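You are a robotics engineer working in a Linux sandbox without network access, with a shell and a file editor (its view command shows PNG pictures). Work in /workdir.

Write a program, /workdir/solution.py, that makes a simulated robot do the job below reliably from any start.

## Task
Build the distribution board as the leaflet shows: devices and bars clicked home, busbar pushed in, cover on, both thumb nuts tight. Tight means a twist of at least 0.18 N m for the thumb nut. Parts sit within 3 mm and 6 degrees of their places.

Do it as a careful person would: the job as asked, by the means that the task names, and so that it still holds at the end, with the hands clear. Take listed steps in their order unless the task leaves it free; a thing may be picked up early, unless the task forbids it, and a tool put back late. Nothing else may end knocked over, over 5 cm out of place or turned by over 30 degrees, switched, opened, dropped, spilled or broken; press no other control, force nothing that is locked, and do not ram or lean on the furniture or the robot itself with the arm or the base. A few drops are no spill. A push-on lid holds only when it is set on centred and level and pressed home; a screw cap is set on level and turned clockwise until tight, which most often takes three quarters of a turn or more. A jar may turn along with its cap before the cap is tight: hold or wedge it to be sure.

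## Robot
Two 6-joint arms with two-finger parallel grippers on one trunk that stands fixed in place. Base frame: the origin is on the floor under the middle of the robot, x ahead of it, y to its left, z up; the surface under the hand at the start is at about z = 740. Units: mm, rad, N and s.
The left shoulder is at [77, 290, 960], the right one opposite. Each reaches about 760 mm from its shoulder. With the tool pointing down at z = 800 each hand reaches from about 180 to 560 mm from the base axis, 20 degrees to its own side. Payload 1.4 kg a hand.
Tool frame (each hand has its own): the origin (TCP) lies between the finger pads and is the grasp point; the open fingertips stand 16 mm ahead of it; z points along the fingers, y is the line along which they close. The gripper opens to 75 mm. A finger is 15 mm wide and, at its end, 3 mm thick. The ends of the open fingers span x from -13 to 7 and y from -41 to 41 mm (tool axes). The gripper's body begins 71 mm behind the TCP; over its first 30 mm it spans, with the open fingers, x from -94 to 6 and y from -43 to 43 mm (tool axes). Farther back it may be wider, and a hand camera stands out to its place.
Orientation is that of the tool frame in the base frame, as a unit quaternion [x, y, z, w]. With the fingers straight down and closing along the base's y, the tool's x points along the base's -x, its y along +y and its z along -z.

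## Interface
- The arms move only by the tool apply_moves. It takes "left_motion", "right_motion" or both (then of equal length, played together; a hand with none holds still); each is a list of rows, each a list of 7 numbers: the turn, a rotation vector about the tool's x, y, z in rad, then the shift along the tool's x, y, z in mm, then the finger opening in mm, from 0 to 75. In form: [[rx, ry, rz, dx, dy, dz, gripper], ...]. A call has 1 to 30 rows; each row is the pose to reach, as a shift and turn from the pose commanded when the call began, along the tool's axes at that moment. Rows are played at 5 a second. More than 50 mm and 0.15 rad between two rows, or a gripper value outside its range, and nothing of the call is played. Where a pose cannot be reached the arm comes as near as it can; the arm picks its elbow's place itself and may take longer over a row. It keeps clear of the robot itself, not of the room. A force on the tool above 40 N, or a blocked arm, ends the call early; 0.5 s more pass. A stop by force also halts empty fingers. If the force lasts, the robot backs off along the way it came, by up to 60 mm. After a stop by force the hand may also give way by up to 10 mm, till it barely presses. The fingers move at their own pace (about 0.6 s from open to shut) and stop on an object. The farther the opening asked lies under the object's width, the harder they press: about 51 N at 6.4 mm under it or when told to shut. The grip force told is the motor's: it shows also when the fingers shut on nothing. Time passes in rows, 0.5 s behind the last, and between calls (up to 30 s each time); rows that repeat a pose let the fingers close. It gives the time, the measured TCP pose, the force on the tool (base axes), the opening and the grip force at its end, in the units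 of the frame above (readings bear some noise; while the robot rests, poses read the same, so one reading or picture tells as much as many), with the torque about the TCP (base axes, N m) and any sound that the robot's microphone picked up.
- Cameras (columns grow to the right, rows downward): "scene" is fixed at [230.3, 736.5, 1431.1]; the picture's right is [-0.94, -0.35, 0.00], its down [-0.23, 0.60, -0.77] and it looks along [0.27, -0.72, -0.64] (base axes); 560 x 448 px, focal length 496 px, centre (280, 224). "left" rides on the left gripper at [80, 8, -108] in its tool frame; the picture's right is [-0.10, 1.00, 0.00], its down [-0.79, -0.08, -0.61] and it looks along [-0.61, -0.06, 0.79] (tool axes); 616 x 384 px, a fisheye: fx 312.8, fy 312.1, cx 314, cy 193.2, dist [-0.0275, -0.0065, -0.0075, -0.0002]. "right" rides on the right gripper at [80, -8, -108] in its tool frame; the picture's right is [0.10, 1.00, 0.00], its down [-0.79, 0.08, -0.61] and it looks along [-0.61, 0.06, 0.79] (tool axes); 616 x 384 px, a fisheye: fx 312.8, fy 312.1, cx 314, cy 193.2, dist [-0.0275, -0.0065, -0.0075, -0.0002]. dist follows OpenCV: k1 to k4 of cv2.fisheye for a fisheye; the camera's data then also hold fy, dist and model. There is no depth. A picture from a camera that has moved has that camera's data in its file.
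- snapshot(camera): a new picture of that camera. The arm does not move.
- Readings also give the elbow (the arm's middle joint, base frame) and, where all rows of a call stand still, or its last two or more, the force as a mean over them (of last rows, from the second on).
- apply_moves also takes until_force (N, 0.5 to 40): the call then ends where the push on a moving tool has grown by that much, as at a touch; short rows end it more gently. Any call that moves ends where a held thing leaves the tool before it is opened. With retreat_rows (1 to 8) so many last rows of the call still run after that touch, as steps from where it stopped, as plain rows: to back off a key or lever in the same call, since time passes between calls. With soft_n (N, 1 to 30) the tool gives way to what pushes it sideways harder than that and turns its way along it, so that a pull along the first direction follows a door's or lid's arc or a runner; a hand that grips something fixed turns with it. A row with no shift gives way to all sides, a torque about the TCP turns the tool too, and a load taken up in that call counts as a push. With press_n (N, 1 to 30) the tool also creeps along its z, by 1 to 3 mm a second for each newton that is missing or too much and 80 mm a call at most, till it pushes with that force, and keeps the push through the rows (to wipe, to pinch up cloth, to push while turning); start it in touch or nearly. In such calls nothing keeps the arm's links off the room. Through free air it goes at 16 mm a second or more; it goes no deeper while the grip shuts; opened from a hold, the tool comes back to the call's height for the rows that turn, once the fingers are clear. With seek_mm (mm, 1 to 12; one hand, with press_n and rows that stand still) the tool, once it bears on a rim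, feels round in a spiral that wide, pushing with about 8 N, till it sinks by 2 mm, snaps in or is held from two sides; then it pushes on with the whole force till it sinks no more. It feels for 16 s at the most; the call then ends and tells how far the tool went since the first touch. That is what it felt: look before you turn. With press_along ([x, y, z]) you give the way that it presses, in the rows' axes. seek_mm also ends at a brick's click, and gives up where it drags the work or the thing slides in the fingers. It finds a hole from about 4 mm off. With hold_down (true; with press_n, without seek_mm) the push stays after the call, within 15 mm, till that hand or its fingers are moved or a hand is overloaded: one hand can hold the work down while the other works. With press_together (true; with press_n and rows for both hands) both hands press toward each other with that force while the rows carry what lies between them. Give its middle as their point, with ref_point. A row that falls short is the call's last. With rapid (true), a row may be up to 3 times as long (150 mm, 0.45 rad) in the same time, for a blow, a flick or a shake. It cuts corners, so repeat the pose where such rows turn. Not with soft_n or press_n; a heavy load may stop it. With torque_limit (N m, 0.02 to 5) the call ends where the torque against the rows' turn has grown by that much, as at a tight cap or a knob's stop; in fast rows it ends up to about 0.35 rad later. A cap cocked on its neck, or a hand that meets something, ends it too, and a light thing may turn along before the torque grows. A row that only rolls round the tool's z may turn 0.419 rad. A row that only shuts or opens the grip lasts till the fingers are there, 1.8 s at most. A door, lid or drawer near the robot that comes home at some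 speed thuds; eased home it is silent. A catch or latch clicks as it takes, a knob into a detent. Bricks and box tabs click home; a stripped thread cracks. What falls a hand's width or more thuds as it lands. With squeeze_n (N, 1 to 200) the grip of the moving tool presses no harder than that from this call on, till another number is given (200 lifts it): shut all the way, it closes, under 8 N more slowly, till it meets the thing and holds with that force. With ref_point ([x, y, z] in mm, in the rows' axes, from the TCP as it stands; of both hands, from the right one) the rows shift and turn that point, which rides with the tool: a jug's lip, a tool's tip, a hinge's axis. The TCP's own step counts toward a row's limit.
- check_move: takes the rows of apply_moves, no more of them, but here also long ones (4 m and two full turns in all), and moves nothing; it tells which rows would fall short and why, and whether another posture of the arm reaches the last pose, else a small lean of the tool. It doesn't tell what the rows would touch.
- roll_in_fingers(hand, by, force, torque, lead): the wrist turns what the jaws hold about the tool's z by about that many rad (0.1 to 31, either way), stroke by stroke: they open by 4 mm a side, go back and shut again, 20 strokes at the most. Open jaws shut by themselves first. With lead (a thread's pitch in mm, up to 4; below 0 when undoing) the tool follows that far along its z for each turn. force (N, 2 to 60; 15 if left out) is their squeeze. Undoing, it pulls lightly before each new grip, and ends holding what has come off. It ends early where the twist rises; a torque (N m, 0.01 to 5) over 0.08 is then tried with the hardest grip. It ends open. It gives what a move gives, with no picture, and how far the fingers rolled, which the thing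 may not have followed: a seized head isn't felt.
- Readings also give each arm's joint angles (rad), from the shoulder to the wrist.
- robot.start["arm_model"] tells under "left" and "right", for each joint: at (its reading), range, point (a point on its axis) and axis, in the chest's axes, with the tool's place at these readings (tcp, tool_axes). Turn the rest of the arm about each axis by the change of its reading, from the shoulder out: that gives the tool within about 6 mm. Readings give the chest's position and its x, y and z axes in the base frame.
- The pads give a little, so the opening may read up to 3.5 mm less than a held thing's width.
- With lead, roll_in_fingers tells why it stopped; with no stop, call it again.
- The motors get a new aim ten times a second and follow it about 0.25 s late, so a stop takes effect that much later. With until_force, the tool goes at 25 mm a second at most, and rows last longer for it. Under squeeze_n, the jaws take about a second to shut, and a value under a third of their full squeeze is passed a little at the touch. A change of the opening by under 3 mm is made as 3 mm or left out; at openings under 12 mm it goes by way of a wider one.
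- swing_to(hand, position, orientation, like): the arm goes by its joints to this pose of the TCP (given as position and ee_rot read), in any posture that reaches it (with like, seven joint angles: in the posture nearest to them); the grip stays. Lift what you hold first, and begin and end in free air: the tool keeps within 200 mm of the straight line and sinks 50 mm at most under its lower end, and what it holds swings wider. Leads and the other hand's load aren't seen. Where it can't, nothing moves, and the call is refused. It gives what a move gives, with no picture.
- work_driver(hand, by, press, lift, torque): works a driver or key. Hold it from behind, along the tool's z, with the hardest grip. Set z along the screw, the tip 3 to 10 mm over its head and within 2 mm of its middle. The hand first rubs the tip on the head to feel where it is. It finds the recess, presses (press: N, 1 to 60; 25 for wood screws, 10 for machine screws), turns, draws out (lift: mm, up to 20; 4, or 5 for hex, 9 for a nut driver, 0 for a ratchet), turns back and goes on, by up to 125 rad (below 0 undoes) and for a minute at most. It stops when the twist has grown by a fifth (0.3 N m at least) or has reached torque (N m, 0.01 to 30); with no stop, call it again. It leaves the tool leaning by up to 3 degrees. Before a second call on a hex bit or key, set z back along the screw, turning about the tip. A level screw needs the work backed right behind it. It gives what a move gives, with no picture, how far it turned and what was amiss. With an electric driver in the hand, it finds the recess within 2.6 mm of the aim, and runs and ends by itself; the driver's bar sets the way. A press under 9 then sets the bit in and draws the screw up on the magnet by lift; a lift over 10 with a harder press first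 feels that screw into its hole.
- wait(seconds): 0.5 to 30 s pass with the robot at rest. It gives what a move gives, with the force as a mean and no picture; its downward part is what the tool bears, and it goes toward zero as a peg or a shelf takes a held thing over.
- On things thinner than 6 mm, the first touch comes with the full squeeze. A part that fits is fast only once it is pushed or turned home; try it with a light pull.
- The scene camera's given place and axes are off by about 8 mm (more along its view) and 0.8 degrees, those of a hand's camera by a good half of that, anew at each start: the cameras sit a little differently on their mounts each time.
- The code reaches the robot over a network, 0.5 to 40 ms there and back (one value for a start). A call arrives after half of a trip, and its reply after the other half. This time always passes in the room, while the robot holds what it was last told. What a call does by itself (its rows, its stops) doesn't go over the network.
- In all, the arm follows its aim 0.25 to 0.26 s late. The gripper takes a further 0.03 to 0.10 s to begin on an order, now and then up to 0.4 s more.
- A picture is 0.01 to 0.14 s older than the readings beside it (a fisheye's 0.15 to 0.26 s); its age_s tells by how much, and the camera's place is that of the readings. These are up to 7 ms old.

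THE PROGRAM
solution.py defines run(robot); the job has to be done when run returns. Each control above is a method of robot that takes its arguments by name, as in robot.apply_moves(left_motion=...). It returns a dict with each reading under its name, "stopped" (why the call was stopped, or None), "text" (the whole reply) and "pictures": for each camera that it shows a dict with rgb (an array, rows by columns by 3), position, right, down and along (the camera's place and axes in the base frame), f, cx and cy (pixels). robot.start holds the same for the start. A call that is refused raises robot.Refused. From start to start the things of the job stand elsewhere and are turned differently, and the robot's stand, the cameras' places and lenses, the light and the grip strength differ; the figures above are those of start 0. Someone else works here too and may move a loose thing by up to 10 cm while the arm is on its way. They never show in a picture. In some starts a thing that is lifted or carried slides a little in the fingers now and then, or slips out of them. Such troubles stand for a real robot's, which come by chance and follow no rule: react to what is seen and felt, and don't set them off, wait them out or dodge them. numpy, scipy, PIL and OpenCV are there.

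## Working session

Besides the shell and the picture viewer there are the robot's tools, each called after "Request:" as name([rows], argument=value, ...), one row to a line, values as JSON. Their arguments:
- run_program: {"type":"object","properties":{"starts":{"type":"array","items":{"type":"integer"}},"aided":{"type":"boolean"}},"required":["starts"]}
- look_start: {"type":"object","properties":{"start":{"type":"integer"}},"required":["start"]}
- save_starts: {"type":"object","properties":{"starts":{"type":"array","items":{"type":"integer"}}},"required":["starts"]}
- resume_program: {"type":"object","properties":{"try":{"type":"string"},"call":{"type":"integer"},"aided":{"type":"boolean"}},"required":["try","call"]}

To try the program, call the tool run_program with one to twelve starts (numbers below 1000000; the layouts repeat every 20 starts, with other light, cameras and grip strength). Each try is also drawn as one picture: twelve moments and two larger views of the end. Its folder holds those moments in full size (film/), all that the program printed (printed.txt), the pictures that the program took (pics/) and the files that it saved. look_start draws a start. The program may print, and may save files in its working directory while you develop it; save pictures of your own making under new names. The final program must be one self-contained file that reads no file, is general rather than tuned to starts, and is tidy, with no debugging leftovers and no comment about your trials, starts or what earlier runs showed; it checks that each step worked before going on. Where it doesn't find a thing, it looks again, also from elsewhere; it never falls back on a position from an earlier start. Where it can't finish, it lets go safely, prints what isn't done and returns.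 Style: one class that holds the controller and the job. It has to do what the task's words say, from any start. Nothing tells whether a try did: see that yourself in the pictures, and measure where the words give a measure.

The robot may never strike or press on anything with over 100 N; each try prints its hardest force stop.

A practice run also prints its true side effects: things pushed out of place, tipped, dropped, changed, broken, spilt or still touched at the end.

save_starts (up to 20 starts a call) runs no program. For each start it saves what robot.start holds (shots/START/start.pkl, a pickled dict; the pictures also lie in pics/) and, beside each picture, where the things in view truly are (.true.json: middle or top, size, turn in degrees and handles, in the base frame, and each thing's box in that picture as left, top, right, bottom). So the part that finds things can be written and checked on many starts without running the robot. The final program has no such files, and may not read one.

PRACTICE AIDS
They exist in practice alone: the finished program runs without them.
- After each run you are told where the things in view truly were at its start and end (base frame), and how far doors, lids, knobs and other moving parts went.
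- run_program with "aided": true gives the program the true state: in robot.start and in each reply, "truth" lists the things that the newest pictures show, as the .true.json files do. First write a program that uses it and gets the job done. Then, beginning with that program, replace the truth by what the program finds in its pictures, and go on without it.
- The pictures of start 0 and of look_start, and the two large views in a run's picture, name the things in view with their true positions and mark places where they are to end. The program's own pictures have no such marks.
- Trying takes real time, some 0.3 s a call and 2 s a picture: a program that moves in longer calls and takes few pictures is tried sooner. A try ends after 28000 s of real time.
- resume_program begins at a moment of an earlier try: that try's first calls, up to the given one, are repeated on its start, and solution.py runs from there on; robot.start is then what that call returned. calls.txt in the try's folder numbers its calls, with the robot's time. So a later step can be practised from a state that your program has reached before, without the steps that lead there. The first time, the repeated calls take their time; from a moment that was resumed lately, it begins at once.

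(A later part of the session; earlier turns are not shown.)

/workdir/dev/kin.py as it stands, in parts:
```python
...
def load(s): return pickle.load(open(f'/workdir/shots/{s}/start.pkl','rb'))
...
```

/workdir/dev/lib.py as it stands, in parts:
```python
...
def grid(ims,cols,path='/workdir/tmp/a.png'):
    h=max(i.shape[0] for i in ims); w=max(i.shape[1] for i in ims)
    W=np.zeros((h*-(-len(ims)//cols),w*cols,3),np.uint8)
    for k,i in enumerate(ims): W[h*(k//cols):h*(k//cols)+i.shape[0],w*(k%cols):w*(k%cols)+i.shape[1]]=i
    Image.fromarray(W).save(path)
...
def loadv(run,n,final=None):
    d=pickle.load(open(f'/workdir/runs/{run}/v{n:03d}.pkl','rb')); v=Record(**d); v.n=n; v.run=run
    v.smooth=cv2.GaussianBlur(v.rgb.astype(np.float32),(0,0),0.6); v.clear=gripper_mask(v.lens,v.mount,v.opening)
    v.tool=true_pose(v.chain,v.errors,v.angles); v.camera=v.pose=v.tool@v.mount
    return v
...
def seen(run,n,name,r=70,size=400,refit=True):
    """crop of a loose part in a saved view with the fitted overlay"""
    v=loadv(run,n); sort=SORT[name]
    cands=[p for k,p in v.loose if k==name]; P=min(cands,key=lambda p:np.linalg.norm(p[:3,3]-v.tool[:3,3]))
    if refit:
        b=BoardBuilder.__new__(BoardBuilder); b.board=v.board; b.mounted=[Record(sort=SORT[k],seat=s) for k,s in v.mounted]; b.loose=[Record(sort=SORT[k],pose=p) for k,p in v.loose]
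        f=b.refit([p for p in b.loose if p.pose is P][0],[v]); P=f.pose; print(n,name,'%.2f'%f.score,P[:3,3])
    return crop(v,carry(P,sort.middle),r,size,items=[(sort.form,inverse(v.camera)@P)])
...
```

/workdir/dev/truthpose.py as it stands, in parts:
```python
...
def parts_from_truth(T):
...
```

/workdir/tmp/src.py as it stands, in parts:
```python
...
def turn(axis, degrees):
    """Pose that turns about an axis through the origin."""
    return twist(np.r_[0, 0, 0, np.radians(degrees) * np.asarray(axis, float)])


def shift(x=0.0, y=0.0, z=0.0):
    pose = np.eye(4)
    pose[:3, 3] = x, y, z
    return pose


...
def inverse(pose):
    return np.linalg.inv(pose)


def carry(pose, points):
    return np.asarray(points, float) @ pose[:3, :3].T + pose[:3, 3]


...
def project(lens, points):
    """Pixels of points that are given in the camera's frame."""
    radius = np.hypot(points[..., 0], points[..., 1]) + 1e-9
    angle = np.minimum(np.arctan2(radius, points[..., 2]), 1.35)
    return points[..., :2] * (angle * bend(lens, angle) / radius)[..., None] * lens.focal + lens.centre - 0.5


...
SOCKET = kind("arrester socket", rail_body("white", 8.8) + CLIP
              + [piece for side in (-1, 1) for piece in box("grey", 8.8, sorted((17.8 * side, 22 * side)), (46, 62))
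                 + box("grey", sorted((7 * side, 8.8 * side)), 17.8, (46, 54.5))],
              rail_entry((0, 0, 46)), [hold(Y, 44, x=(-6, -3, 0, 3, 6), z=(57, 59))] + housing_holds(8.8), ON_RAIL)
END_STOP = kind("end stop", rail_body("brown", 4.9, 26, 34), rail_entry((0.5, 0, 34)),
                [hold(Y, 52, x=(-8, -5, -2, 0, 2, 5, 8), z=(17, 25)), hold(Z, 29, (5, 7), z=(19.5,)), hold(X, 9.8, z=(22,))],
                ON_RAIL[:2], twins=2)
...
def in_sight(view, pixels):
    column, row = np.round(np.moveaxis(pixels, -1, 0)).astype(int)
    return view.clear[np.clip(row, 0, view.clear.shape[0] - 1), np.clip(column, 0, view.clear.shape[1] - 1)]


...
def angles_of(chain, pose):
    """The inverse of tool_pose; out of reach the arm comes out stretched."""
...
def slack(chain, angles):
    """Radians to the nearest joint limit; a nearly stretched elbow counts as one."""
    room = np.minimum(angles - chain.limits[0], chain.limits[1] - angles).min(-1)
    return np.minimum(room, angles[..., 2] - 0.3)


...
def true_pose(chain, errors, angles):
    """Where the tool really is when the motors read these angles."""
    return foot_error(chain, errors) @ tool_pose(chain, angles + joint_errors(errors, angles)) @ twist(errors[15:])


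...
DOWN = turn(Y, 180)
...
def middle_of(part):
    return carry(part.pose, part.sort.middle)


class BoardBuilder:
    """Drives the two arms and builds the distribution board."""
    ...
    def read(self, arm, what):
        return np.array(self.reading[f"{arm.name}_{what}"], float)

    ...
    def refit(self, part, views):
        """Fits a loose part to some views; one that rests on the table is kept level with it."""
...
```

```bash
cd /workdir && cat dev/hooks.py dev/e6.py dev/lib.py dev/truthpose.py dev/build.py dev/plantest.py; ls runs; du -sh runs; df -h /workdir | tail -1
```

```text
import pickle, time, os, json
np.set_printoptions(precision=2,suppress=True,linewidth=220)
_LOG=open('log.txt','w',buffering=1); _N=[0]; _T0=time.time()
class Counting:
    def __init__(self,r): self.r=r; self.start=r.start; self.Refused=r.Refused
    def __getattr__(self,k):
        f=getattr(self.r,k)
        def g(**kw): _N[0]+=1; return f(**kw)
        return g
def _log(self,*a): print('%.1f'%self.reading['clock'],*[('%.2f'%x if isinstance(x,float) else x) for x in a],file=_LOG)
def _extra(r): return ' | '.join(l[:300] for l in r['text'].split('\n') if not l.startswith(('left_','right_','chest','clock','stops so','right joints','left joints')))
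LIMIT=2400
def _log_move(self,arm,rows,options):
    if self.reading['clock']>LIMIT: raise RuntimeError('time limit')
    r=self.reading; m=self.read_pose(arm)
    _log(self,'  #%d'%_N[0],arm.name[0],len(rows),'rows',m[:3,3].round(1),'err',(m[:3,3]-arm.aim[:3,3]).round(1),'F',self.read(arm,'ft_force'),'w',r[arm.name+'_width'],'g',r[arm.name+'_grasp_force'],options or '',_extra(r))
_V=[0]
def _log_view(self,view,reply):
    view.n=_V[0]; _V[0]+=1; a=view.arm
    self.truth=reply.get('truth')
    pickle.dump(dict(hand=a.name,rgb=reply['pictures'][a.name]['rgb'],lens=a.lens,opening=view.opening,angles=view.angles,chain=a.chain,errors=a.errors,mount=a.mount,board=self.board,truth=reply.get('truth'),clock=self.reading['clock'],grip=a.grip,held=a.held and a.held.sort.name,loose=[(p.sort.name,p.pose) for p in self.loose],mounted=[(p.sort.name,p.seat) for p in self.mounted],other=[(o.chain,o.errors,self.angles(o)) for o in self.arms if o is not a][0]),open('v%03d.pkl'%view.n,'wb'))
    _log(self,'  #%d'%_N[0],'view',view.n,a.name)
def _log_plan(self,p,m):
    lean=lambda P:np.degrees(np.arccos(-(P@m.grip)[2,2]))
    self.log('PLAN',p.sort.name,m.arm.name,m.cost,'w',m.width,'lean',lean(p.pose),lean(self.board@m.seat if m.place is None else m.place),'skew',m.skew,'at',middle_of(p).round(),'seat' if m.place is None else m.place[:3,3],'real %.0f cpu %.0f'%(time.time()-_T0,time.process_time()))
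_SHARED={**{s.name:s for s,_ in LEAFLET},**{'seat%d'%k:s for k,(_,s) in enumerate(LEAFLET)}}
def _checkpoint(self,tag,**extra):
    class P(pickle.Pickler):
        def persistent_id(s,o):
            for k,v in _SHARED.items():
                if v is o: return k
    with open('cp%04d.pkl'%_N[0],'wb') as f: P(f).dump(({k:v for k,v in self.__dict__.items() if k not in('robot','reading','views')},extra))
    self.log('CHECKPOINT',tag,_N[0])
def restore(robot,run,call):
    class U(pickle.Unpickler):
        def persistent_load(s,k): return _SHARED[k]
    d,extra=U(open('/workdir/runs/%s/cp%04d.pkl'%(run,call),'rb')).load()
    b=BoardBuilder.__new__(BoardBuilder); b.__dict__.update(d); b.robot=Counting(robot); b.reading=robot.start; _N[0]=call
    return b,Record(**extra)
BoardBuilder.log=_log; BoardBuilder.log_move=_log_move; BoardBuilder.log_view=_log_view; BoardBuilder.log_plan=_log_plan; BoardBuilder.checkpoint=_checkpoint
BoardBuilder.probe=lambda *a:''
def from_truth(b,T):
    parts=parts_from_truth(T)
    for p in parts: p.pose=b.gauge@p.pose; p.cleared=False
    return parts
def _find_missing(b):
    for p in b.missing:
        P=middle_of(p); arm=b.arms[int(P[1]>0)]
        for d in ((0.2,0,-1),(0.6,0,-1),(0,0.5,-1)):
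            if b.look_at(arm,(P[0],P[1],740),d,280): pass
        T=[t for t in b.robot.start['truth']] if False else b.truth
        new=[q for q in from_truth(b,T) if q.sort is p.sort or ('breaker' in q.sort.name and 'breaker' in p.sort.name and not 'leak' in q.sort.name+p.sort.name)]
        new=[q for q in new if all(np.linalg.norm(middle_of(q)-middle_of(o))>15 for o in b.loose) and all(np.linalg.norm(middle_of(q)-carry(b.board@o.seat,o.sort.middle))>8 for o in b.mounted)]
        b.log('REFIND',p.sort.name,len(new))
        if new: p.pose=min(new,key=lambda q:apart(q.pose,p.pose)[0]).pose; b.loose.append(p)
    b.missing=[]
BoardBuilder.find_missing=_find_missing
def survey(b,arm):
    for x,y,d in ((600,40,(0.45,-0.3,-1)),(600,230,(0.45,0,-1)),(600,420,(0.45,0.2,-1)),(300,440,(-0.1,0.2,-1)),(300,250,(-0.2,0,-1)),(300,60,(-0.1,-0.3,-1))):
        v=b.look_at(arm,(x,y*arm.side,740),np.multiply(d,(1,arm.side,1)),300); b.log('survey',x,y,v is not None)
def run(robot):
    b=BoardBuilder(Counting(robot)); T=robot.start['truth']; b.gauge=np.eye(4); b.loose=from_truth(b,T)
    key=[k for k in range(20) if json.load(open(f'/workdir/shots/{k}/pics/000_scene.true.json'))['things'][0]['centre']==T[0]['centre']][0]
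    B=json.load(open('/workdir/tmp/boards.json'))[str(key)]; TB=shift(B[0],B[1],748)@turn(Z,B[2]); b.board=TB
    for arm in b.arms: b.park(arm)
    for arm in b.arms: b.calibrate_arm(arm); survey(b,arm)
    b.gauge=b.board@inverse(TB); b.loose=from_truth(b,T); b.log('gauge',b.board[:3,3]-TB[:3,3],apart(b.board,TB))
    b.leaflet=(shape(box("white",(0,150),190,(0,330)),500),shift(b.board[0,3]+200,b.board[1,3],740)@turn(Y,25))
    if not SURVEY_ONLY: b.build()
    for arm in b.arms: b.park(arm)
import glob, pickle, json, sys, os, re
from PIL import Image
sys.path.insert(0,'/workdir/dev'); import build as _b
open('/workdir/tmp/src.py','w').write(_b.source()); exec(compile(_b.source(),'/workdir/tmp/src.py','exec'))
np.set_printoptions(precision=2,suppress=True,linewidth=200)
def campose(p):
    T=np.eye(4); R=np.array([p['right'],p['down'],p['along']],float).T; u,_,v=np.linalg.svd(R); T[:3,:3]=u@v; T[:3,3]=p['position']; return T
def oldlog(run):
    out=[]
    for tag,c,r,cmd,last in pickle.load(open(f'/workdir/runs/{run}/log.pkl','rb')):
        if c=='scene': continue
        p=r['pictures'][c]
        T=np.eye(4); T[:3,:3]=Rotation.from_quat(last[c+'_ee_rot']).as_matrix(); T[:3,3]=last[c+'_position']
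        out.append(Record(hand=c,rgb=p['rgb'],lens=lens_of(p),pose=campose(p),tool=T,q=np.array(last[c+'_joint angles'])[[0,1,3,4,5,6]],width=last[c+'_width'],truth=r.get('truth'),last=last))
    return out
def zoom(rgb,boxx,sc,path,grid=20,gain=1.0,pts=()):
    x0,y0,x1,y1=boxx
    im=cv2.resize(np.clip(rgb[y0:y1,x0:x1]*gain,0,255).astype(np.uint8),None,fx=sc,fy=sc,interpolation=cv2.INTER_CUBIC)
    for P,col in pts:
        for u,v in P: cv2.circle(im,(int(((u-x0+.5)*sc-.5)*16),int(((v-y0+.5)*sc-.5)*16)),14,col,-1,cv2.LINE_AA,4)
    if grid:
        for x in range(-(-x0//grid)*grid,x1,grid): cv2.line(im,(int((x-x0+.5)*sc),0),(int((x-x0+.5)*sc),8),(255,255,0)); cv2.putText(im,str(x),(int((x-x0)*sc)-8,20),0,0.35,(255,255,0))
        for y in range(-(-y0//grid)*grid,y1,grid): cv2.line(im,(0,int((y-y0+.5)*sc)),(8,int((y-y0+.5)*sc)),(255,255,0)); cv2.putText(im,str(y),(10,int((y-y0)*sc)+5),0,0.35,(255,255,0))
    if path: Image.fromarray(im).save(path)
    return im
def prep(v,mount=None):
    v.smooth=cv2.GaussianBlur(v.rgb.astype(np.float32),(0,0),0.6)
    v.mount=inverse(v.tool)@v.pose if mount is None else mount
    v.clear=gripper_mask(v.lens,v.mount,v.width)
    if mount is None: v.clear=cv2.erode(v.clear.astype(np.uint8),np.ones((1,1)))>0; dark=cv2.dilate((~v.clear).astype(np.uint8),np.ones((41,41)))>0; v.clear=~dark
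    return v
def fit1(v,form,pose,reaches=(12,8,5,3,2,2),others=(),prior=None):
    for r in reaches:
        e=visible_edges(v,form,pose,others)
        J,o,w=edge_terms(v,form,pose,e,r)
        x=np.zeros(6)
        for k in range(5):
            W=w*robust(J@x-o,max(r/2,0.8)*(1.5 if k<2 else 1))
            x=np.linalg.solve((J.T*W)@J+np.diag([1e-3]*3+[100]*3),(J.T*W)@o)
        pose=pose@twist(x)
    return pose,(W.sum()/max(e.trust.sum(),1e-6),len(W),np.sqrt((W*(J@x-o)**2).sum()/W.sum()))
def overlay(v,items,boxx=None,sc=2,gain=1.2):
    pts=[]
    for i,(form,pose) in enumerate(items):
        e=visible_edges(v,form,pose,items[:i]+items[i+1:])
        P=project(v.lens,carry(pose,form.points[e.index])); pts.append((np.array([615,383])-P,(255,0,255) if i%2==0 else (0,255,255)))
    return zoom(v.rgb[::-1,::-1],boxx or (0,0,616,384),sc,None,grid=0,gain=gain,pts=pts)
def grid(ims,cols,path='/workdir/tmp/a.png'):
    h=max(i.shape[0] for i in ims); w=max(i.shape[1] for i in ims)
    W=np.zeros((h*-(-len(ims)//cols),w*cols,3),np.uint8)
    for k,i in enumerate(ims): W[h*(k//cols):h*(k//cols)+i.shape[0],w*(k%cols):w*(k%cols)+i.shape[1]]=i
    Image.fromarray(W).save(path)
def refine(pieces,obs,iters=4,fixed=(),show=True,reach=3,others=None):
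    """obs: list of [view,pose]; adjusts box faces. fixed: list of (box,face) held."""
    pieces=[[p[0],p[1].copy(),p[2].copy()] for p in pieces]; nb=len(pieces)*6; n=nb+6*len(obs)
    for it in range(iters):
        F=shape(pieces); Js=[];os_=[];ws=[]
        for k,(v,P) in enumerate(obs):
            e=visible_edges(v,F,P,others[k] if others else ()); J,o,w=edge_terms(v,F,P,e,reach if it<iters-1 else 2)
            if not len(o): continue
            A=np.zeros((len(o),n)); A[:,nb+6*k:nb+6*k+6]=J; s=F.source[e.index]
            for c in (1,2):
                ax=F.axes[s[:,0],:,s[:,c]//2]; A[np.arange(len(o)),s[:,0]*6+s[:,c]]=(J[:,:3]*ax).sum(1)
            Js.append(A);os_.append(o);ws.append(w)
        A=np.vstack(Js);o=np.concatenate(os_);w=np.concatenate(ws); x=np.zeros(n)
        pr=np.r_[np.full(nb,1.5),np.tile([1e-3]*3+[10]*3,len(obs))]
        for b,f in fixed: pr[b*6+f]=1e6
        for k in range(6):
            W=w*robust(A@x-o,2.0 if k<3 else 1.0); H=(A.T*W)@A; x=np.linalg.solve(H+np.diag(pr),(A.T*W)@o)
        for k in range(len(obs)): obs[k][1]=obs[k][1]@twist(x[nb+6*k:nb+6*k+6])
        for b,p in enumerate(pieces):
            d=x[b*6:b*6+6].reshape(3,2); p[1]=p[1]@shift(*d.mean(1)); p[2]=np.maximum(p[2]+(d[:,1]-d[:,0])/2,0.05)
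    print('rms',np.sqrt((W*(A@x-o)**2).sum()/W.sum()),'inl',W.sum()/len(W))
    if show:
        info=np.diag(H)[:nb].reshape(-1,6)
        for b,p in enumerate(pieces):
            c=p[1][:3,:3].T@p[1][:3,3]; r=np.c_[c-p[2],c+p[2]].ravel()
            if info[b].max()>8: print(b,p[0],' '.join(f"{a:7.1f}" if i>8 else '      ?' for a,i in zip(r,info[b])))
    return pieces
def loadv(run,n,final=None):
    d=pickle.load(open(f'/workdir/runs/{run}/v{n:03d}.pkl','rb')); v=Record(**d); v.n=n; v.run=run
    v.smooth=cv2.GaussianBlur(v.rgb.astype(np.float32),(0,0),0.6); v.clear=gripper_mask(v.lens,v.mount,v.opening)
    v.tool=true_pose(v.chain,v.errors,v.angles); v.camera=v.pose=v.tool@v.mount
    return v
def partviews(run):
    out=[]
    for l in open(f'/workdir/runs/{run}/log.txt'):
        w=l.split()
        if len(w)>2 and w[1]=='part': out.append((' '.join(w[2:-1]),int(w[-1])))
    return out
def crop(v,P,r,size=300,gain=None,items=()):
    """upright virtual pinhole crop around world point P with radius r mm"""
    c=carry(inverse(v.pose),P); d=np.linalg.norm(c); z=c/d; up=inverse(v.pose)[:3,2]; x=unit(np.cross(z,up)); y=np.cross(z,x)
    g=(np.arange(size)+.5-size/2)/size*2*r/d; D=z+g[None,:,None]*x+g[:,None,None]*y
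    im=cv2.remap(v.rgb,project(v.lens,D).astype(np.float32),None,cv2.INTER_CUBIC)
    gain=gain or min(2.5,230/np.percentile(im.max(2),98)); im=np.clip(im*gain,0,255).astype(np.uint8)
    for i,(form,pose) in enumerate(items):
        e=visible_edges(v,form,pose,list(items[:i])+list(items[i+1:]),spacing=2.5); Q=carry(pose,form.points[e.index]); Q=Q/(Q@z)[:,None]
        for a,b in zip(Q@x,Q@y): cv2.circle(im,(int((a*d/2/r*size+size/2-.5)*16),int((b*d/2/r*size+size/2-.5)*16)),12,(255,0,255) if i%2==0 else (0,255,255),-1,cv2.LINE_AA,4)
    return im
SORT={s.name:s for s,_ in LEAFLET}
def seen(run,n,name,r=70,size=400,refit=True):
    """crop of a loose part in a saved view with the fitted overlay"""
    v=loadv(run,n); sort=SORT[name]
    cands=[p for k,p in v.loose if k==name]; P=min(cands,key=lambda p:np.linalg.norm(p[:3,3]-v.tool[:3,3]))
    if refit:
        b=BoardBuilder.__new__(BoardBuilder); b.board=v.board; b.mounted=[Record(sort=SORT[k],seat=s) for k,s in v.mounted]; b.loose=[Record(sort=SORT[k],pose=p) for k,p in v.loose]
        f=b.refit([p for p in b.loose if p.pose is P][0],[v]); P=f.pose; print(n,name,'%.2f'%f.score,P[:3,3])
    return crop(v,carry(P,sort.middle),r,size,items=[(sort.form,inverse(v.camera)@P)])
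def views_before(run,pat):
    last=None
    for l in open(f'/workdir/runs/{run}/log.txt'):
        m=re.search(r'view (\d+)',l)
        if m: last=int(m[1])
        if re.search(pat,l): yield last
_SHARED={**{s.name:s for s,_ in LEAFLET},**{'seat%d'%k:s for k,(_,s) in enumerate(LEAFLET)}}
def loadcp(run,call):
    class U(pickle.Unpickler):
        def persistent_load(s,k): return _SHARED[k]
    d,extra=U(open('/workdir/runs/%s/cp%04d.pkl'%(run,call),'rb')).load()
    b=BoardBuilder.__new__(BoardBuilder); b.__dict__.update(d); b.log=lambda *a:print(*a)
    return b,Record(**extra)
def scene_of(v):
    into=inverse(v.camera); items=[]
    if v.held: items.append((SORT[v.held].form,into@v.tool@inverse(v.grip)))
    items.append((joined([(BOARD,np.eye(4))]+[(SORT[k].form,s) for k,s in v.mounted]),into@v.board))
    return items+[(SORT[k].form,into@p) for k,p in v.loose]
def full(run,n,sc=1,boxx=None,marks=True,gain=1.3):
    v=loadv(run,n); return overlay(v,scene_of(v) if marks else [],boxx,sc,gain)
def view_at(run,t):
    best=None
    for l in open(f'/workdir/runs/{run}/log.txt'):
        m=re.search(r'view (\d+)',l)
        if m and float(l.split()[0])<=t+0.01: best=int(m[1])
    return best
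SORTS={'comb busbar':BUSBAR,'board cover':COVER,'main switch':MAIN_SWITCH,'earth leakage breaker':LEAKAGE_BREAKER,'arrester socket':SOCKET,'end stop':END_STOP,'arrester cartridge':CARTRIDGE,'neutral bar':NEUTRAL_BAR,'earth bar':EARTH_BAR,'thumb nut':NUT}
def parts_from_truth(T):
    out=[]; br=iter((YELLOW,BLUE,GREEN,BLUE,BLACK,GREEN))
    for t in T:
        if t['name'] not in SORTS and t['name']!='circuit breaker': continue
        sort=next(br) if t['name']=='circuit breaker' else SORTS[t['name']]
        R=turn(Z,t['yaw'])
        if t['tilt']>45: R=R@turn(X,90) if 'bar' in t['name'] else R@(turn(Z,180) if (sort is MAIN_SWITCH or sort is LEAKAGE_BREAKER) else np.eye(4))@turn(Y,-90)
        W=shift(*t['centre'])@R@shift(*-sort.middle); W[2,3]+=740-carry(W,sort.form.corners)[...,2].min()
        out.append(Record(sort=sort,pose=W))
    return out
import sys,glob,re
def source():
    src=''
    for f in sorted(glob.glob('/workdir/src/[a-z]_*.py')):
        t=open(f).read().strip('\n')
        src+=('' if not src else '\n\n' if t.startswith('    ') else '\n\n\n')+t
    return src+'\n'
if __name__=='__main__':
    # build.py final | build.py dev [experiment.py ...] [NAME=value ...]
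    src=source()
    if sys.argv[1]=='final':
        src=''.join(l for l in src.splitlines(True) if not l.rstrip().endswith('# dev'))
    else:
        src+='\n\n'+open('/workdir/dev/hooks.py').read()+''.join('\n'+(f+'\n' if '=' in f else open('/workdir/dev/'+f).read()) for f in sys.argv[2:])
    compile(src,'solution.py','exec'); open('/workdir/solution.py','w').write(src); print(len(src.splitlines()),'lines')
import time,sys
exec(open('/workdir/dev/lib.py').read()); exec(open('/workdir/dev/truthpose.py').read())
BoardBuilder.log=lambda *a:None
def seat_of(b,p): return [seat for sort,seat in LEAFLET[len(b.mounted):] if sort is p.sort][0]
def advance(b,p,seat,aside=False,shunned=()):
    m=b.plan(p,seat,aside,shunned)
    if not m.taking<8 and len(shunned)<2:
        w=[o for o in b.in_the_way(p) if not any(o is s for s in shunned)]
        if w:
            txt,ok=advance(b,w[0],seat_of(b,w[0]),True,(*shunned,p))
            if ok is not None: return ' {%s%s}'%(w[0].sort.name[:6],txt),False
    if not np.isfinite(m.cost): return ' NONE@%s'%middle_of(p)[:2].round(),None
    lean=lambda P:np.degrees(np.arccos(-(P@m.grip)[2,2]))
    txt=' %s%.0f[%.0f>%.0f]'%(m.arm.name[0],m.cost,lean(p.pose),lean(b.board@m.seat if m.place is None else m.place))
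    if m.skew: txt+='skew%d'%m.skew
    if m.place is not None: p.pose=m.place
    return txt,m.place is None
for s in map(int,sys.argv[1:]):
    st=pickle.load(open(f'/workdir/shots/{s}/start.pkl','rb')); b=BoardBuilder(Record(start=st))
    T=json.load(open(f'/workdir/shots/{s}/pics/000_scene.true.json'))['things']; b.loose=parts_from_truth(T)
    B=json.load(open('/workdir/tmp/boards.json'))[str(s)]; b.board=shift(B[0],B[1],748)@turn(Z,B[2])
    b.leaflet=(shape(box("white",(0,150),170,(0,330)),500),shift(B[0]+205,B[1],740)@turn(Y,25))
    out=[]; t=time.time()
    for p in list(b.loose):
        seat=seat_of(b,p)
        c=b.grip_costs(p.sort,p.pose,solids_of(b.furniture()+b.fixtures(b.mounted_before(p.sort,seat))))
        if c.min()>4:
            txt='EARLY %s %.0f'%(p.sort.name[:8],c.min())
            for k in range(3):
                old=p.pose; x,ok=advance(b,p,seat,True); txt+=x
                if ok is None or p.pose is not old: break
            out.append(txt)
    for sort,seat in LEAFLET:
        c=[p for p in b.loose if p.sort is sort]
        if not c: continue
        p=c[0]; txt=sort.name[:5]+':'
        for k in range(6):
            x,ok=advance(b,p,seat); txt+=x
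            if ok is not False: break
        b.loose=[q for q in b.loose if q is not p]; p.seat=seat; b.mounted.append(p); out.append(txt)
    print(s,'|'.join(out),'%.0fs'%(time.time()-t),flush=True)
002_start0
003_start0
004_start0
005_start1
005_start2
005_start21
005_start3
005_start4
005_start9
006_start3
007_start1
007_start18
007_start19
007_start5
008_start0
008_start1
008_start2
008_start7
009_start2
010_start2
011_start10
011_start13
012_start13
013_start13
014_start13
015_start13
016_start0
016_start10
016_start11
016_start13
017_start0
018_start0
019_start0
020_start0
021_start0
022_start0
023_start0
024_start0
025_start0
026_start0
027_start0
028_start0
1.8G	runs
/dev/vda        252G  3.2G   78G   4% /
```

```bash
cd /workdir && cat > /tmp/m.py <<'E'
exec(open('/workdir/dev/lib.py').read())
ims=[np.array(Image.open(f'/workdir/shots/{k}/pics/000_scene.png').convert('RGB')) for k in (0,3,6,9,12,15)]
grid(ims,3)
E
python /tmp/m.py; ls shots/0 shots/0/pics; python - <<'E'
import json
T=json.load(open('/workdir/shots/0/pics/000_scene.true.json'))
print(T.keys())
for t in T['things']: print(t)
E
```

```text
shots/0:
pics
start.pkl

shots/0/pics:
000_left.json
000_left.png
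000_left.true.json
000_right.json
000_right.png
000_right.true.json
000_scene.json
000_scene.png
000_scene.true.json
dict_keys(['time_s', 'things'])
{'name': 'comb busbar', 'centre': [634.0, -9.0, 747.0], 'size': [126.0, 40.0, 14.0], 'yaw': -99.0, 'tilt': 0, 'foot_top_z': [740.0, 754.0], 'box': [207, 212, 245, 249]}
{'name': 'board cover', 'centre': [593.0, -426.0, 751.0], 'size': [294.0, 116.0, 23.0], 'yaw': 4.0, 'tilt': 0, 'foot_top_z': [740.0, 763.0], 'box': [254, 129, 320, 159]}
{'name': 'main switch', 'centre': [457.0, 382.0, 758.0], 'size': [36.0, 76.0, 75.0], 'yaw': 11.0, 'tilt': 90, 'foot_top_z': [740.0, 775.0], 'box': [196, 376, 255, 440]}
{'name': 'earth leakage breaker', 'centre': [328.0, -39.0, 758.0], 'size': [36.0, 76.0, 75.0], 'yaw': 179.0, 'tilt': 90, 'foot_top_z': [740.0, 775.0], 'box': [347, 230, 391, 270]}
{'name': 'circuit breaker', 'centre': [635.0, 300.0, 777.0], 'size': [18.0, 76.0, 75.0], 'yaw': -114.0, 'tilt': 0, 'foot_top_z': [740.0, 815.0], 'box': [132, 303, 170, 353]}
{'name': 'circuit breaker', 'centre': [533.0, 124.0, 777.0], 'size': [18.0, 76.0, 75.0], 'yaw': -89.0, 'tilt': 0, 'foot_top_z': [740.0, 815.0], 'box': [226, 254, 267, 285]}
{'name': 'circuit breaker', 'centre': [350.0, 192.0, 777.0], 'size': [18.0, 76.0, 75.0], 'yaw': -97.0, 'tilt': 0, 'foot_top_z': [740.0, 815.0], 'box': [306, 305, 352, 350]}
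{'name': 'circuit breaker', 'centre': [389.0, 286.0, 777.0], 'size': [18.0, 76.0, 75.0], 'yaw': -90.0, 'tilt': 0, 'foot_top_z': [740.0, 815.0], 'box': [264, 341, 313, 386]}
{'name': 'circuit breaker', 'centre': [349.0, 122.0, 777.0], 'size': [18.0, 76.0, 75.0], 'yaw': -84.0, 'tilt': 0, 'foot_top_z': [740.0, 815.0], 'box': [318, 279, 362, 318]}
{'name': 'circuit breaker', 'centre': [495.0, 176.0, 777.0], 'size': [18.0, 76.0, 75.0], 'yaw': -61.0, 'tilt': 0, 'foot_top_z': [740.0, 815.0], 'box': [232, 278, 276, 315]}
{'name': 'arrester socket', 'centre': [341.0, -409.0, 749.0], 'size': [18.0, 76.0, 62.0], 'yaw': 178.0, 'tilt': 90, 'foot_top_z': [740.0, 758.0], 'box': [388, 154, 416, 177]}
{'name': 'end stop', 'centre': [242.0, -192.0, 745.0], 'size': [10.0, 52.0, 34.0], 'yaw': -166.0, 'tilt': 90, 'foot_top_z': [740.0, 750.0], 'box': [413, 213, 432, 232]}
{'name': 'arrester cartridge', 'centre': [332.0, -146.0, 747.0], 'size': [13.0, 34.0, 32.0], 'yaw': -19.0, 'tilt': 90, 'foot_top_z': [740.0, 753.0], 'box': [373, 216, 389, 233]}
{'name': 'neutral bar', 'centre': [546.0, -283.0, 747.0], 'size': [56.0, 14.0, 22.0], 'yaw': -140.0, 'tilt': 90, 'foot_top_z': [740.0, 754.0], 'box': [295, 168, 317, 179]}
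{'name': 'earth bar', 'centre': [624.0, 142.0, 747.0], 'size': [56.0, 14.0, 22.0], 'yaw': 73.0, 'tilt': 90, 'foot_top_z': [740.0, 754.0], 'box': [188, 266, 215, 289]}
{'name': 'thumb nut', 'centre': [386.0, -252.0, 746.0], 'size': [26.0, 26.0, 13.0], 'yaw': -71.0, 'tilt': 0, 'foot_top_z': [740.0, 753.0]}
```

View /workdir/tmp/a.png

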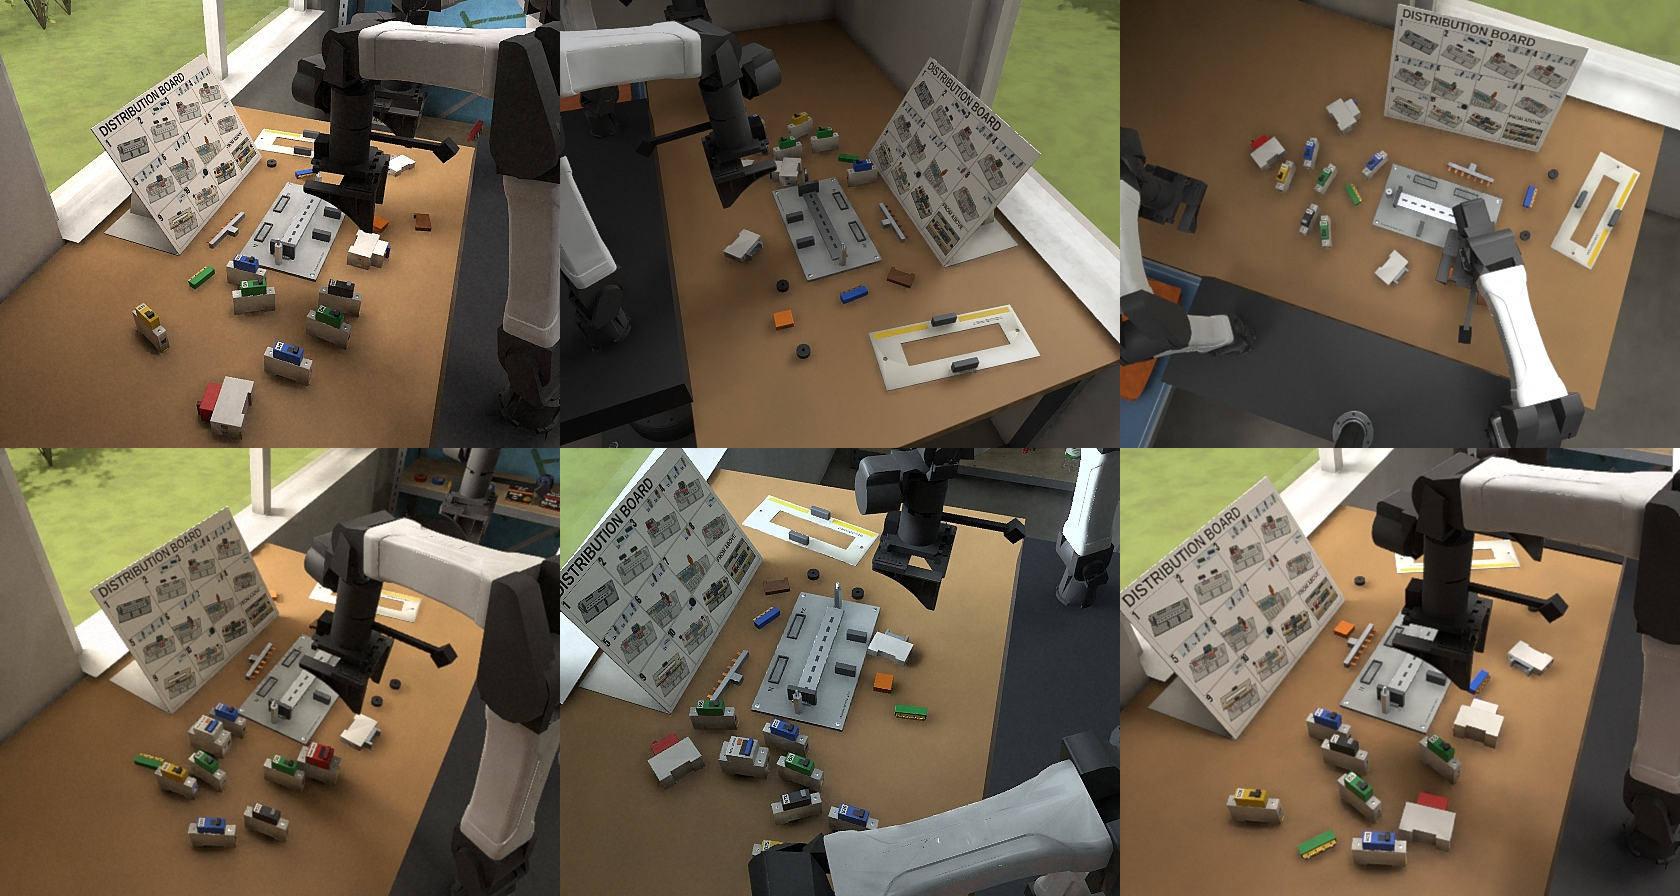

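```bash
cd /workdir && for r in 016_start0 016_start10 016_start11 016_start13 008_start0 008_start1 008_start2 008_start7 011_start10 011_start13; do echo $r $(grep -c " view " runs/$r/log.txt) $(grep -n "gauge" runs/$r/log.txt | head -1) $(awk '/gauge/{exit} / view /{n++} END{print n}' runs/$r/log.txt); done; python - <<'E'
import pickle
for r in ('016_start0','008_start1','011_start10'):
    d=pickle.load(open(f'/workdir/runs/{r}/v010.pkl','rb')); print(r,list(d), d['truth'] and len(d['truth']))
E
grep -v "#" runs/016_start0/log.txt | head -40
```

```text
016_start0 100 114:83.5 gauge [-4.82 4.91 0. ] (np.float64(6.884427826852615), np.float64(0.3205577548465635)) 27
016_start10 150 115:82.2 gauge [ 7.12 -3.05 0. ] (np.float64(7.7471286396699135), np.float64(1.4583716916700533)) 27
016_start11 106 116:87.8 gauge [ 2.63 -9.04 0. ] (np.float64(9.418136242539228), np.float64(0.6679297972660234)) 27
016_start13 180 115:84.3 gauge [ 5.66 -3.78 0. ] (np.float64(6.803733138760218), np.float64(0.2738724108243883)) 27
008_start0 51 51
008_start1 45 45
008_start2 51 51
008_start7 51 51
011_start10 16 62:49.0 gauge [ 5.79 -3.82 0. ] (np.float64(6.933184655710392), np.float64(1.6493348217781996)) 14
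011_start13 43 67:57.3 gauge [ 5.55 -3.84 0. ] (np.float64(6.747475843159907), np.float64(0.32012637486713574)) 15
016_start0 ['hand', 'rgb', 'lens', 'opening', 'angles', 'chain', 'errors', 'mount', 'board', 'truth', 'clock', 'grip', 'held', 'loose', 'mounted', 'other'] 16
008_start1 ['hand', 'rgb', 'lens', 'opening', 'angles', 'chain', 'errors', 'mount', 'board', 'truth', 'clock'] 16
011_start10 ['hand', 'rgb', 'lens', 'opening', 'angles', 'chain', 'errors', 'mount', 'board', 'truth', 'clock', 'grip', 'held', 'loose', 'mounted'] 16
10.7 mount right 0.87 [ 1.52  1.49  4.94  0.19 -0.11  0.49]
13.7 board right 0 0.74 [494.23 -76.47 746.75]
16.2 board right 0 0.72 [501.54 -84.16 748.93]
18.8 board right 0 0.74 [501.79 -85.06 749.6 ]
22.0 board right 0 0.75 [498.59 -83.24 748.89]
24.8 board right 0 0.77 [496.   -82.41 749.1 ]
27.4 board right 0 0.75 [499.64 -84.95 747.53]
30.1 survey 600 40 True
32.2 survey 600 230 True
34.3 survey 600 420 True
36.8 survey 300 440 True
38.8 survey 300 250 True
40.9 survey 300 60 True
49.9 mount left 0.82 [-2.11 -0.68  4.7   0.56 -0.36  0.07]
53.7 board left 0 0.69 [504.59 -90.4  752.85]
56.8 board left 0 0.72 [493.77 -81.74 750.16]
60.0 board left 0 0.72 [493.28 -77.92 750.66]
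64.0 board left 0 0.79 [492.4  -80.14 747.33]
69.5 board left 0 0.71 [491.67 -80.19 747.98]
72.5 survey 600 40 True
74.5 survey 600 230 True
76.6 survey 600 420 True
78.9 survey 300 440 True
81.4 survey 300 250 True
83.5 survey 300 60 True
83.5 gauge [-4.82  4.91  0.  ] (np.float64(6.884427826852615), np.float64(0.3205577548465635))
83.5 CHECKPOINT step 88
83.5 EARLY busbar
83.5 PLAN busbar left 13.08 w 16 lean 45.00 45.00 skew 12 at [629.  -3. 747.] [523.94 499.31 740.  ] real 83 cpu 4
88.0 refit busbar 0.72 199.50 [ 3.7  -1.44  0.4 ] 0.43
89.3 servo [-1.24 -1.08  3.08] [ 0.29 -0.42 -0.12]
90.1 servo [ 0.23 -1.52  0.35] [ 0.11 -0.01  0.07]
91.0 servo [0.59 0.54 1.14] [ 0.2  -0.06 -0.1 ]
91.7 servo [0.26 0.35 0.38] [-0.24 -0.16 -0.29]
99.8 grip 0.77 158.50 [ 2.11 -0.04 -1.86  0.21 -0.14  0.43]
100.7 servo [-1.72 -0.62 -0.61] [-0.32 -0.19  0.28]
101.7 down [-0.68 -1.94 -0.79 -0.47  0.35  0.12]
104.8 CHECKPOINT step 106
104.8 PLAN neutral bar right 25.51 w 56.00 lean 5.00 5.00 skew 0 at [ 542. -278.  747.] [ 303.68 -290.1   747.  ] real 109 cpu 12
118.2 refit neutral bar 0.71 152.50 [ 1.93 -4.49  0.62] 0.27
```

```bash
cd /workdir && cat > dev/dlib.py <<'E'
exec(open('/workdir/dev/lib.py').read()); exec(open('/workdir/dev/truthpose.py').read())
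BOARDS=json.load(open('/workdir/tmp/boards.json'))
def survey_set(run,n=None):
    """views of a survey with the final calibration, board, truth parts in the program's frame"""
    if n is None:
        n=0
        for l in open(f'/workdir/runs/{run}/log.txt'):
            if 'gauge' in l or 'SURVEYED' in l: break
            n+=' view ' in l
    views=[loadv(run,k) for k in range(n)]
    last={v.hand:v for v in views}; fin=views[-1]; errors={fin.hand:fin.errors,('left' if fin.hand=='right' else 'right'):fin.other[1]}
    keep=[]; seen={}
    for v in views:
        seen[v.hand]=seen.get(v.hand,0)+1
        if seen[v.hand]<=2: continue
        v.errors=errors[v.hand]; v.camera=v.pose=true_pose(v.chain,v.errors,v.angles)@v.mount; keep.append(v)
    key=int(run.split('start')[1])%20; B=BOARDS[str(key)]; gauge=fin.board@inverse(shift(B[0],B[1],748)@turn(Z,B[2]))
    parts=parts_from_truth(json.load(open(f'/workdir/shots/{key}/pics/000_scene.true.json'))['things'])
    for p in parts: p.pose=gauge@p.pose
    return keep,fin.board,parts
E
cat > /tmp/m.py <<'E'
exec(open('/workdir/dev/dlib.py').read())
for run in ('016_start0','016_start10','016_start11','016_start13'):
    views,board,parts=survey_set(run)
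    b=BoardBuilder.__new__(BoardBuilder); b.board=board; b.mounted=[]; b.loose=parts
    print(run)
    for p in parts:
        if p.sort in (END_STOP,SOCKET): continue
        out=[]
        for v in views:
            c=carry(inverse(v.camera),middle_of(p))
            if np.linalg.norm(c)<480 and in_sight(v,project(v.lens,c)):
                f=b.refit(p,[v])
                if f.score>0.5: out.append((carry(f.pose,p.sort.middle)-middle_of(p))[:2])
        out=np.array(out).reshape(-1,2)
        print('  %-22s'%p.sort.name,middle_of(p)[:2].round(),len(out),len(out) and (np.median(out,0).round(1),out.std(0).round(1),np.abs(out-np.median(out,0)).max().round(1)))
E
sed -i 's/if p.sort in (END_STOP,SOCKET)/if p.sort is END_STOP or p.sort is SOCKET/' /tmp/m.py; time python /tmp/m.py
```

```text
016_start0
  busbar                 [629.  -3.] 16 (array([ 2.4, -2.8]), array([2.3, 1.7]), np.float64(7.9))
  cover                  [ 590. -421.] 5 (array([ 3. , -5.3]), array([0.7, 0.9]), np.float64(1.7))
  main switch            [450. 387.] 1 (array([-0.9,  0.1]), array([0., 0.]), np.float64(0.0))
  earth leakage breaker  [323. -35.] 5 (array([ 0.6, -3.6]), array([0.8, 0.5]), np.float64(1.5))
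  yellow breaker         [628. 306.] 1 (array([1.4, 0.5]), array([0., 0.]), np.float64(0.0))
  blue breaker           [527. 129.] 11 (array([ 1.3, -2.6]), array([1.7, 1. ]), np.float64(4.4))
  green breaker          [344. 196.] 6 (array([-1. , -1.5]), array([2.2, 1.1]), np.float64(4.2))
  blue breaker           [382. 290.] 2 (array([-2.3, -0.1]), array([0.4, 0.7]), np.float64(0.7))
  black breaker          [343. 126.] 7 (array([-0.5, -1.7]), array([1.9, 0.7]), np.float64(4.5))
  green breaker          [489. 181.] 10 (array([ 0.7, -1.7]), array([1.6, 0.9]), np.float64(3.4))
  arrester cartridge     [ 328. -142.] 9 (array([ 1.3, -4.6]), array([0.8, 0.5]), np.float64(1.6))
  neutral bar            [ 542. -278.] 10 (array([ 1.5, -3.8]), array([0.3, 0.7]), np.float64(1.6))
  earth bar              [618. 148.] 4 (array([-0.1, -1.4]), array([2.9, 1.4]), np.float64(4.2))
  thumb nut              [ 382. -248.] 9 (array([ 1. , -5.1]), array([0.8, 0.5]), np.float64(1.6))
016_start10
  busbar                 [ 630. -116.] 10 (array([ 1. , -2.2]), array([1.8, 1. ]), np.float64(5.0))
  cover                  [ 554. -371.] 5 (array([ 1.4, -5.5]), array([1.5, 1.7]), np.float64(3.1))
  main switch            [581. 433.] 2 (array([-7.5,  1.4]), array([2.6, 0.3]), np.float64(2.6))
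  earth leakage breaker  [601. 216.] 7 (array([-2.5, -0.3]), array([2.1, 1.2]), np.float64(5.8))
  yellow breaker         [597. 321.] 1 (array([-4.2,  0.5]), array([0., 0.]), np.float64(0.0))
  blue breaker           [602. 144.] 12 (array([-1.5, -0.3]), array([2.3, 0.7]), np.float64(5.6))
  green breaker          [418. 196.] 11 (array([-3. , -1.3]), array([1.3, 0.8]), np.float64(3.2))
  blue breaker           [437. 375.] 1 (array([-5.9,  1.3]), array([0., 0.]), np.float64(0.0))
  black breaker          [478. 318.] 2 (array([-6. ,  0.8]), array([0.5, 0.2]), np.float64(0.5))
  green breaker          [473. 269.] 7 (array([-3.3,  0.8]), array([1.6, 1.2]), np.float64(3.3))
  arrester cartridge     [ 524. -258.] 9 (array([ 2.1, -3.1]), array([1. , 1.3]), np.float64(2.8))
  neutral bar            [ 342. -328.] 2 (array([-0.1, -7.1]), array([0.9, 0.3]), np.float64(0.9))
  earth bar              [330.  74.] 7 (array([-0.9, -3. ]), array([1. , 1.3]), np.float64(2.4))
  thumb nut              [357.  -9.] 7 (array([-0.8, -4.4]), array([0.5, 0.9]), np.float64(1.8))
016_start11
  busbar                 [664. -94.] 13 (array([2.1, 2.7]), array([2. , 1.2]), np.float64(5.0))
  cover                  [ 654. -497.] 2 (array([2.3, 1.3]), array([0.6, 1. ]), np.float64(1.0))
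  main switch            [541. 355.] 2 (array([-7.2,  5. ]), array([2.8, 1. ]), np.float64(2.8))
  earth leakage breaker  [716. 329.] 3 (array([-5.6,  4.8]), array([6.6, 0.8]), np.float64(12.5))
  yellow breaker         [634. 259.] 2 (array([-0.4,  5.4]), array([2.7, 0.2]), np.float64(2.7))
  blue breaker           [609. 151.] 5 (array([1.7, 4.6]), array([2.2, 1.1]), np.float64(5.5))
  green breaker          [485. 145.] 10 (array([-0.9,  4.6]), array([2.6, 1.5]), np.float64(6.5))
  blue breaker           [375. 202.] 3 (array([-4.,  6.]), array([2.7, 0.5]), np.float64(4.3))
  black breaker          [479. 211.] 2 (array([-4. ,  3.9]), array([1.7, 1. ]), np.float64(1.7))
  green breaker          [536. 269.] 3 (array([-2.3,  6.3]), array([3.7, 2.1]), np.float64(4.9))
  arrester cartridge     [ 456. -331.] 7 (array([1.4, 2.8]), array([1. , 0.9]), np.float64(2.1))
  neutral bar            [ 629. -277.] 9 (array([2.4, 2.4]), array([1.4, 0.9]), np.float64(4.2))
  earth bar              [297. 114.] 6 (array([-0.6,  4.9]), array([2. , 0.9]), np.float64(3.0))
  thumb nut              [ 348. -207.] 5 (array([-0.3,  2.3]), array([0.8, 1.1]), np.float64(1.8))
016_start13
  busbar                 [621. 148.] 10 (array([0.7, 3.2]), array([1. , 1.1]), np.float64(2.9))
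  cover                  [ 645. -365.] 3 (array([-4.2,  2.1]), array([0.4, 0.7]), np.float64(1.1))
  main switch            [304. -73.] 5 (array([-1.2,  7. ]), array([0.5, 0.2]), np.float64(1.1))
  earth leakage breaker  [484. 501.] 1 (array([1.7, 8.9]), array([0., 0.]), np.float64(0.0))
  yellow breaker         [616. 378.] 3 (array([2.7, 6.4]), array([0.8, 1.3]), np.float64(2.2))
  blue breaker           [527. 240.] 10 (array([1.2, 5.3]), array([0.9, 0.7]), np.float64(2.5))
  green breaker          [323. 146.] 6 (array([-0.9,  7. ]), array([0.8, 0.9]), np.float64(1.5))
  blue breaker           [503. 408.] 3 (array([1.9, 8.4]), array([1. , 0.4]), np.float64(1.8))
  black breaker          [413. 255.] 9 (array([0.3, 6. ]), array([0.9, 0.9]), np.float64(1.6))
  green breaker          [444. 327.] 6 (array([1.6, 7.2]), array([1.1, 0.6]), np.float64(1.9))
  arrester cartridge     [ 300. -248.] 6 (array([-5.1,  5.4]), array([1. , 0.8]), np.float64(2.0))
  neutral bar            [ 497. -227.] 11 (array([-2.9,  3.2]), array([1. , 0.8]), np.float64(1.9))
  earth bar              [605. 305.] 5 (array([2.4, 5.3]), array([1.4, 1.6]), np.float64(2.5))
  thumb nut              [ 274. -162.] 2 (array([-3.4,  4.8]), array([0.5, 0.7]), np.float64(0.7))
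real	0m20.088s
user	0m20.060s
sys	0m0.106s
```

```bash
cd /workdir && cat > /tmp/m.py <<'E'
exec(open('/workdir/dev/dlib.py').read())
views,board,parts=survey_set('016_start0')
cal=views[:6]+views[12:17]
V={v.hand:v for v in views}
xs,ys=np.arange(220,741,20),np.arange(-540,541,20)
P=np.array([[(x,y,750.) for y in ys] for x in xs])
def sight(v,cam):
    c=carry(inverse(cam),P); d=np.linalg.norm(c,axis=-1); w=(cam[:3,3]-P)/d[...,None]
    ok=in_sight(v,project(v.lens,c))&(d<470)&(w[...,2]>0.55)
    return ok,w
D=np.array([(np.cos(a)*.6,np.sin(a)*.6,.8) for a in np.arange(6)*np.pi/3]+[(0,0,1)])
def feat(v,cam):
    ok,w=sight(v,cam); return ok[...,None]*np.exp((w@D.T-1)/0.08)
base=sum(feat(v,v.camera) for v in cal)
cands=[]
for x in range(240,600,40):
  for y in range(-40,640,40):
    for h in range(-120,121,30):
      for lean in (-20,0,20):
        fs=[]
        for hand,s in (('left',1),('right',-1)):
            v=V[hand]; T=shift(x,y*s,940)@turn(Z,h*s)@turn(Y,-lean)@DOWN
            if slack(v.chain,angles_of(v.chain,T))<0.2: break
            fs.append(feat(v,T@v.mount))
        else: cands.append(((x,y,h,lean),sum(fs).astype(np.float32)))
print(len(cands))
val=lambda F:(np.log(0.1+np.minimum(F,1.2)).sum(-1)+2*np.log(0.2+F.sum(-1))).mean()
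for leans in ((0,),(-20,0,20)):
  C=[c for c in cands if c[0][3] in leans]
  ch=[]
  for k in range(9):
    F=base+sum(c[1] for c in ch); ch.append(max(C,key=lambda c:val(F+c[1])))
  for it in range(2):
    for k in range(len(ch)):
        F=base+sum(c[1] for j,c in enumerate(ch) if j!=k); ch[k]=max(C,key=lambda c:val(F+c[1]))
  print(sorted(c[0] for c in ch),val(base+sum(c[1] for c in ch)))
  N=sum(sight(v,v.camera)[0].astype(int) for v in cal)+sum(sight(V[hand],shift(x,y*s,940)@turn(Z,h*s)@turn(Y,-lean)@DOWN@V[hand].mount)[0].astype(int) for (x,y,h,lean),_ in ch for hand,s in (('left',1),('right',-1)))
  print(N[::3,::3])
E
time python /tmp/m.py
```

```text
1595
[(240, 520, 30, 0), (280, 80, 0, 0), (280, 280, 0, 0), (400, 520, -60, 0), (440, 240, -60, 0), (440, 320, 90, 0), (440, 440, -90, 0), (480, 240, -120, 0), (480, 360, 120, 0)] 0.9349564052148559
[[ 3  7  7  7  8 11  9  9  6  7  6  6  7  9  7  7  7  7  4]
 [ 5  7  8  9 11 12 10 11  9  7  6  6  7 10  8  8  8  7  6]
 [ 4  6  9  9 11 12 10 10  9  8  6  7  8 10  8  8  8  7  4]
 [ 3  5  7 11 13 14 13 15 14 13  8  9  8  8  8  8  6  5  3]
 [ 4  5  4  8 13 10 12 16 15 16  9  9  7  4  8  5  5  5  4]
 [ 2  5  7  7  8  9 10 13 14 12  8  7  5  6  4  5  6  5  3]
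 [ 3  4  5  7  6  9 11 12  9 11 10  4  5  5  3  5  4  4  3]
 [ 3  4  5  7  5  7  8  8  6  8  7  4  3  3  3  5  5  4  3]
 [ 2  4  4  4  4  5  8  6  4  6  6  5  3  2  3  4  4  4  2]]
[(280, 120, 0, 0), (280, 240, 0, 0), (280, 400, 0, 0), (400, 520, -60, 0), (440, 400, -90, -20), (520, 160, 90, -20), (520, 440, -90, -20), (560, 240, -120, -20), (560, 360, 120, -20)] 2.032838913600981
[[ 4  5  6  6  7  9  9 10  7  7  7  6  7  6  6  6  6  5  4]
 [ 5  6  8 10 12 12 11 11 10  5  7  6  9 10  9  9  8  6  5]
 [ 5  7  9 10 12 10 11 12 10  6  7  9  9  9  9  9  8  6  5]
 [ 6  6  9 12 13 13 15 16 16 11 10 10 10  7  8  8  8  6  6]
 [ 3  6  5  9 11 12 12 14 14 14  8  7  7  6  6  6  5  6  3]
 [ 3  4  5  6  9  9  8 13 13 12  7  7  3  5  5  4  4  4  3]
 [ 2  4  5  7  6  9 11 12 10 10 11  4  4  5  3  5  4  4  4]
 [ 4  4  4  6  7  8  9  8  8 10  8  4  4  3  5  4  4  4  4]
 [ 4  4  3  3  6  7  7  6  6  8  8  5  2  4  5  4  3  4  4]]
real	0m7.501s
user	0m7.510s
sys	0m0.109s
```

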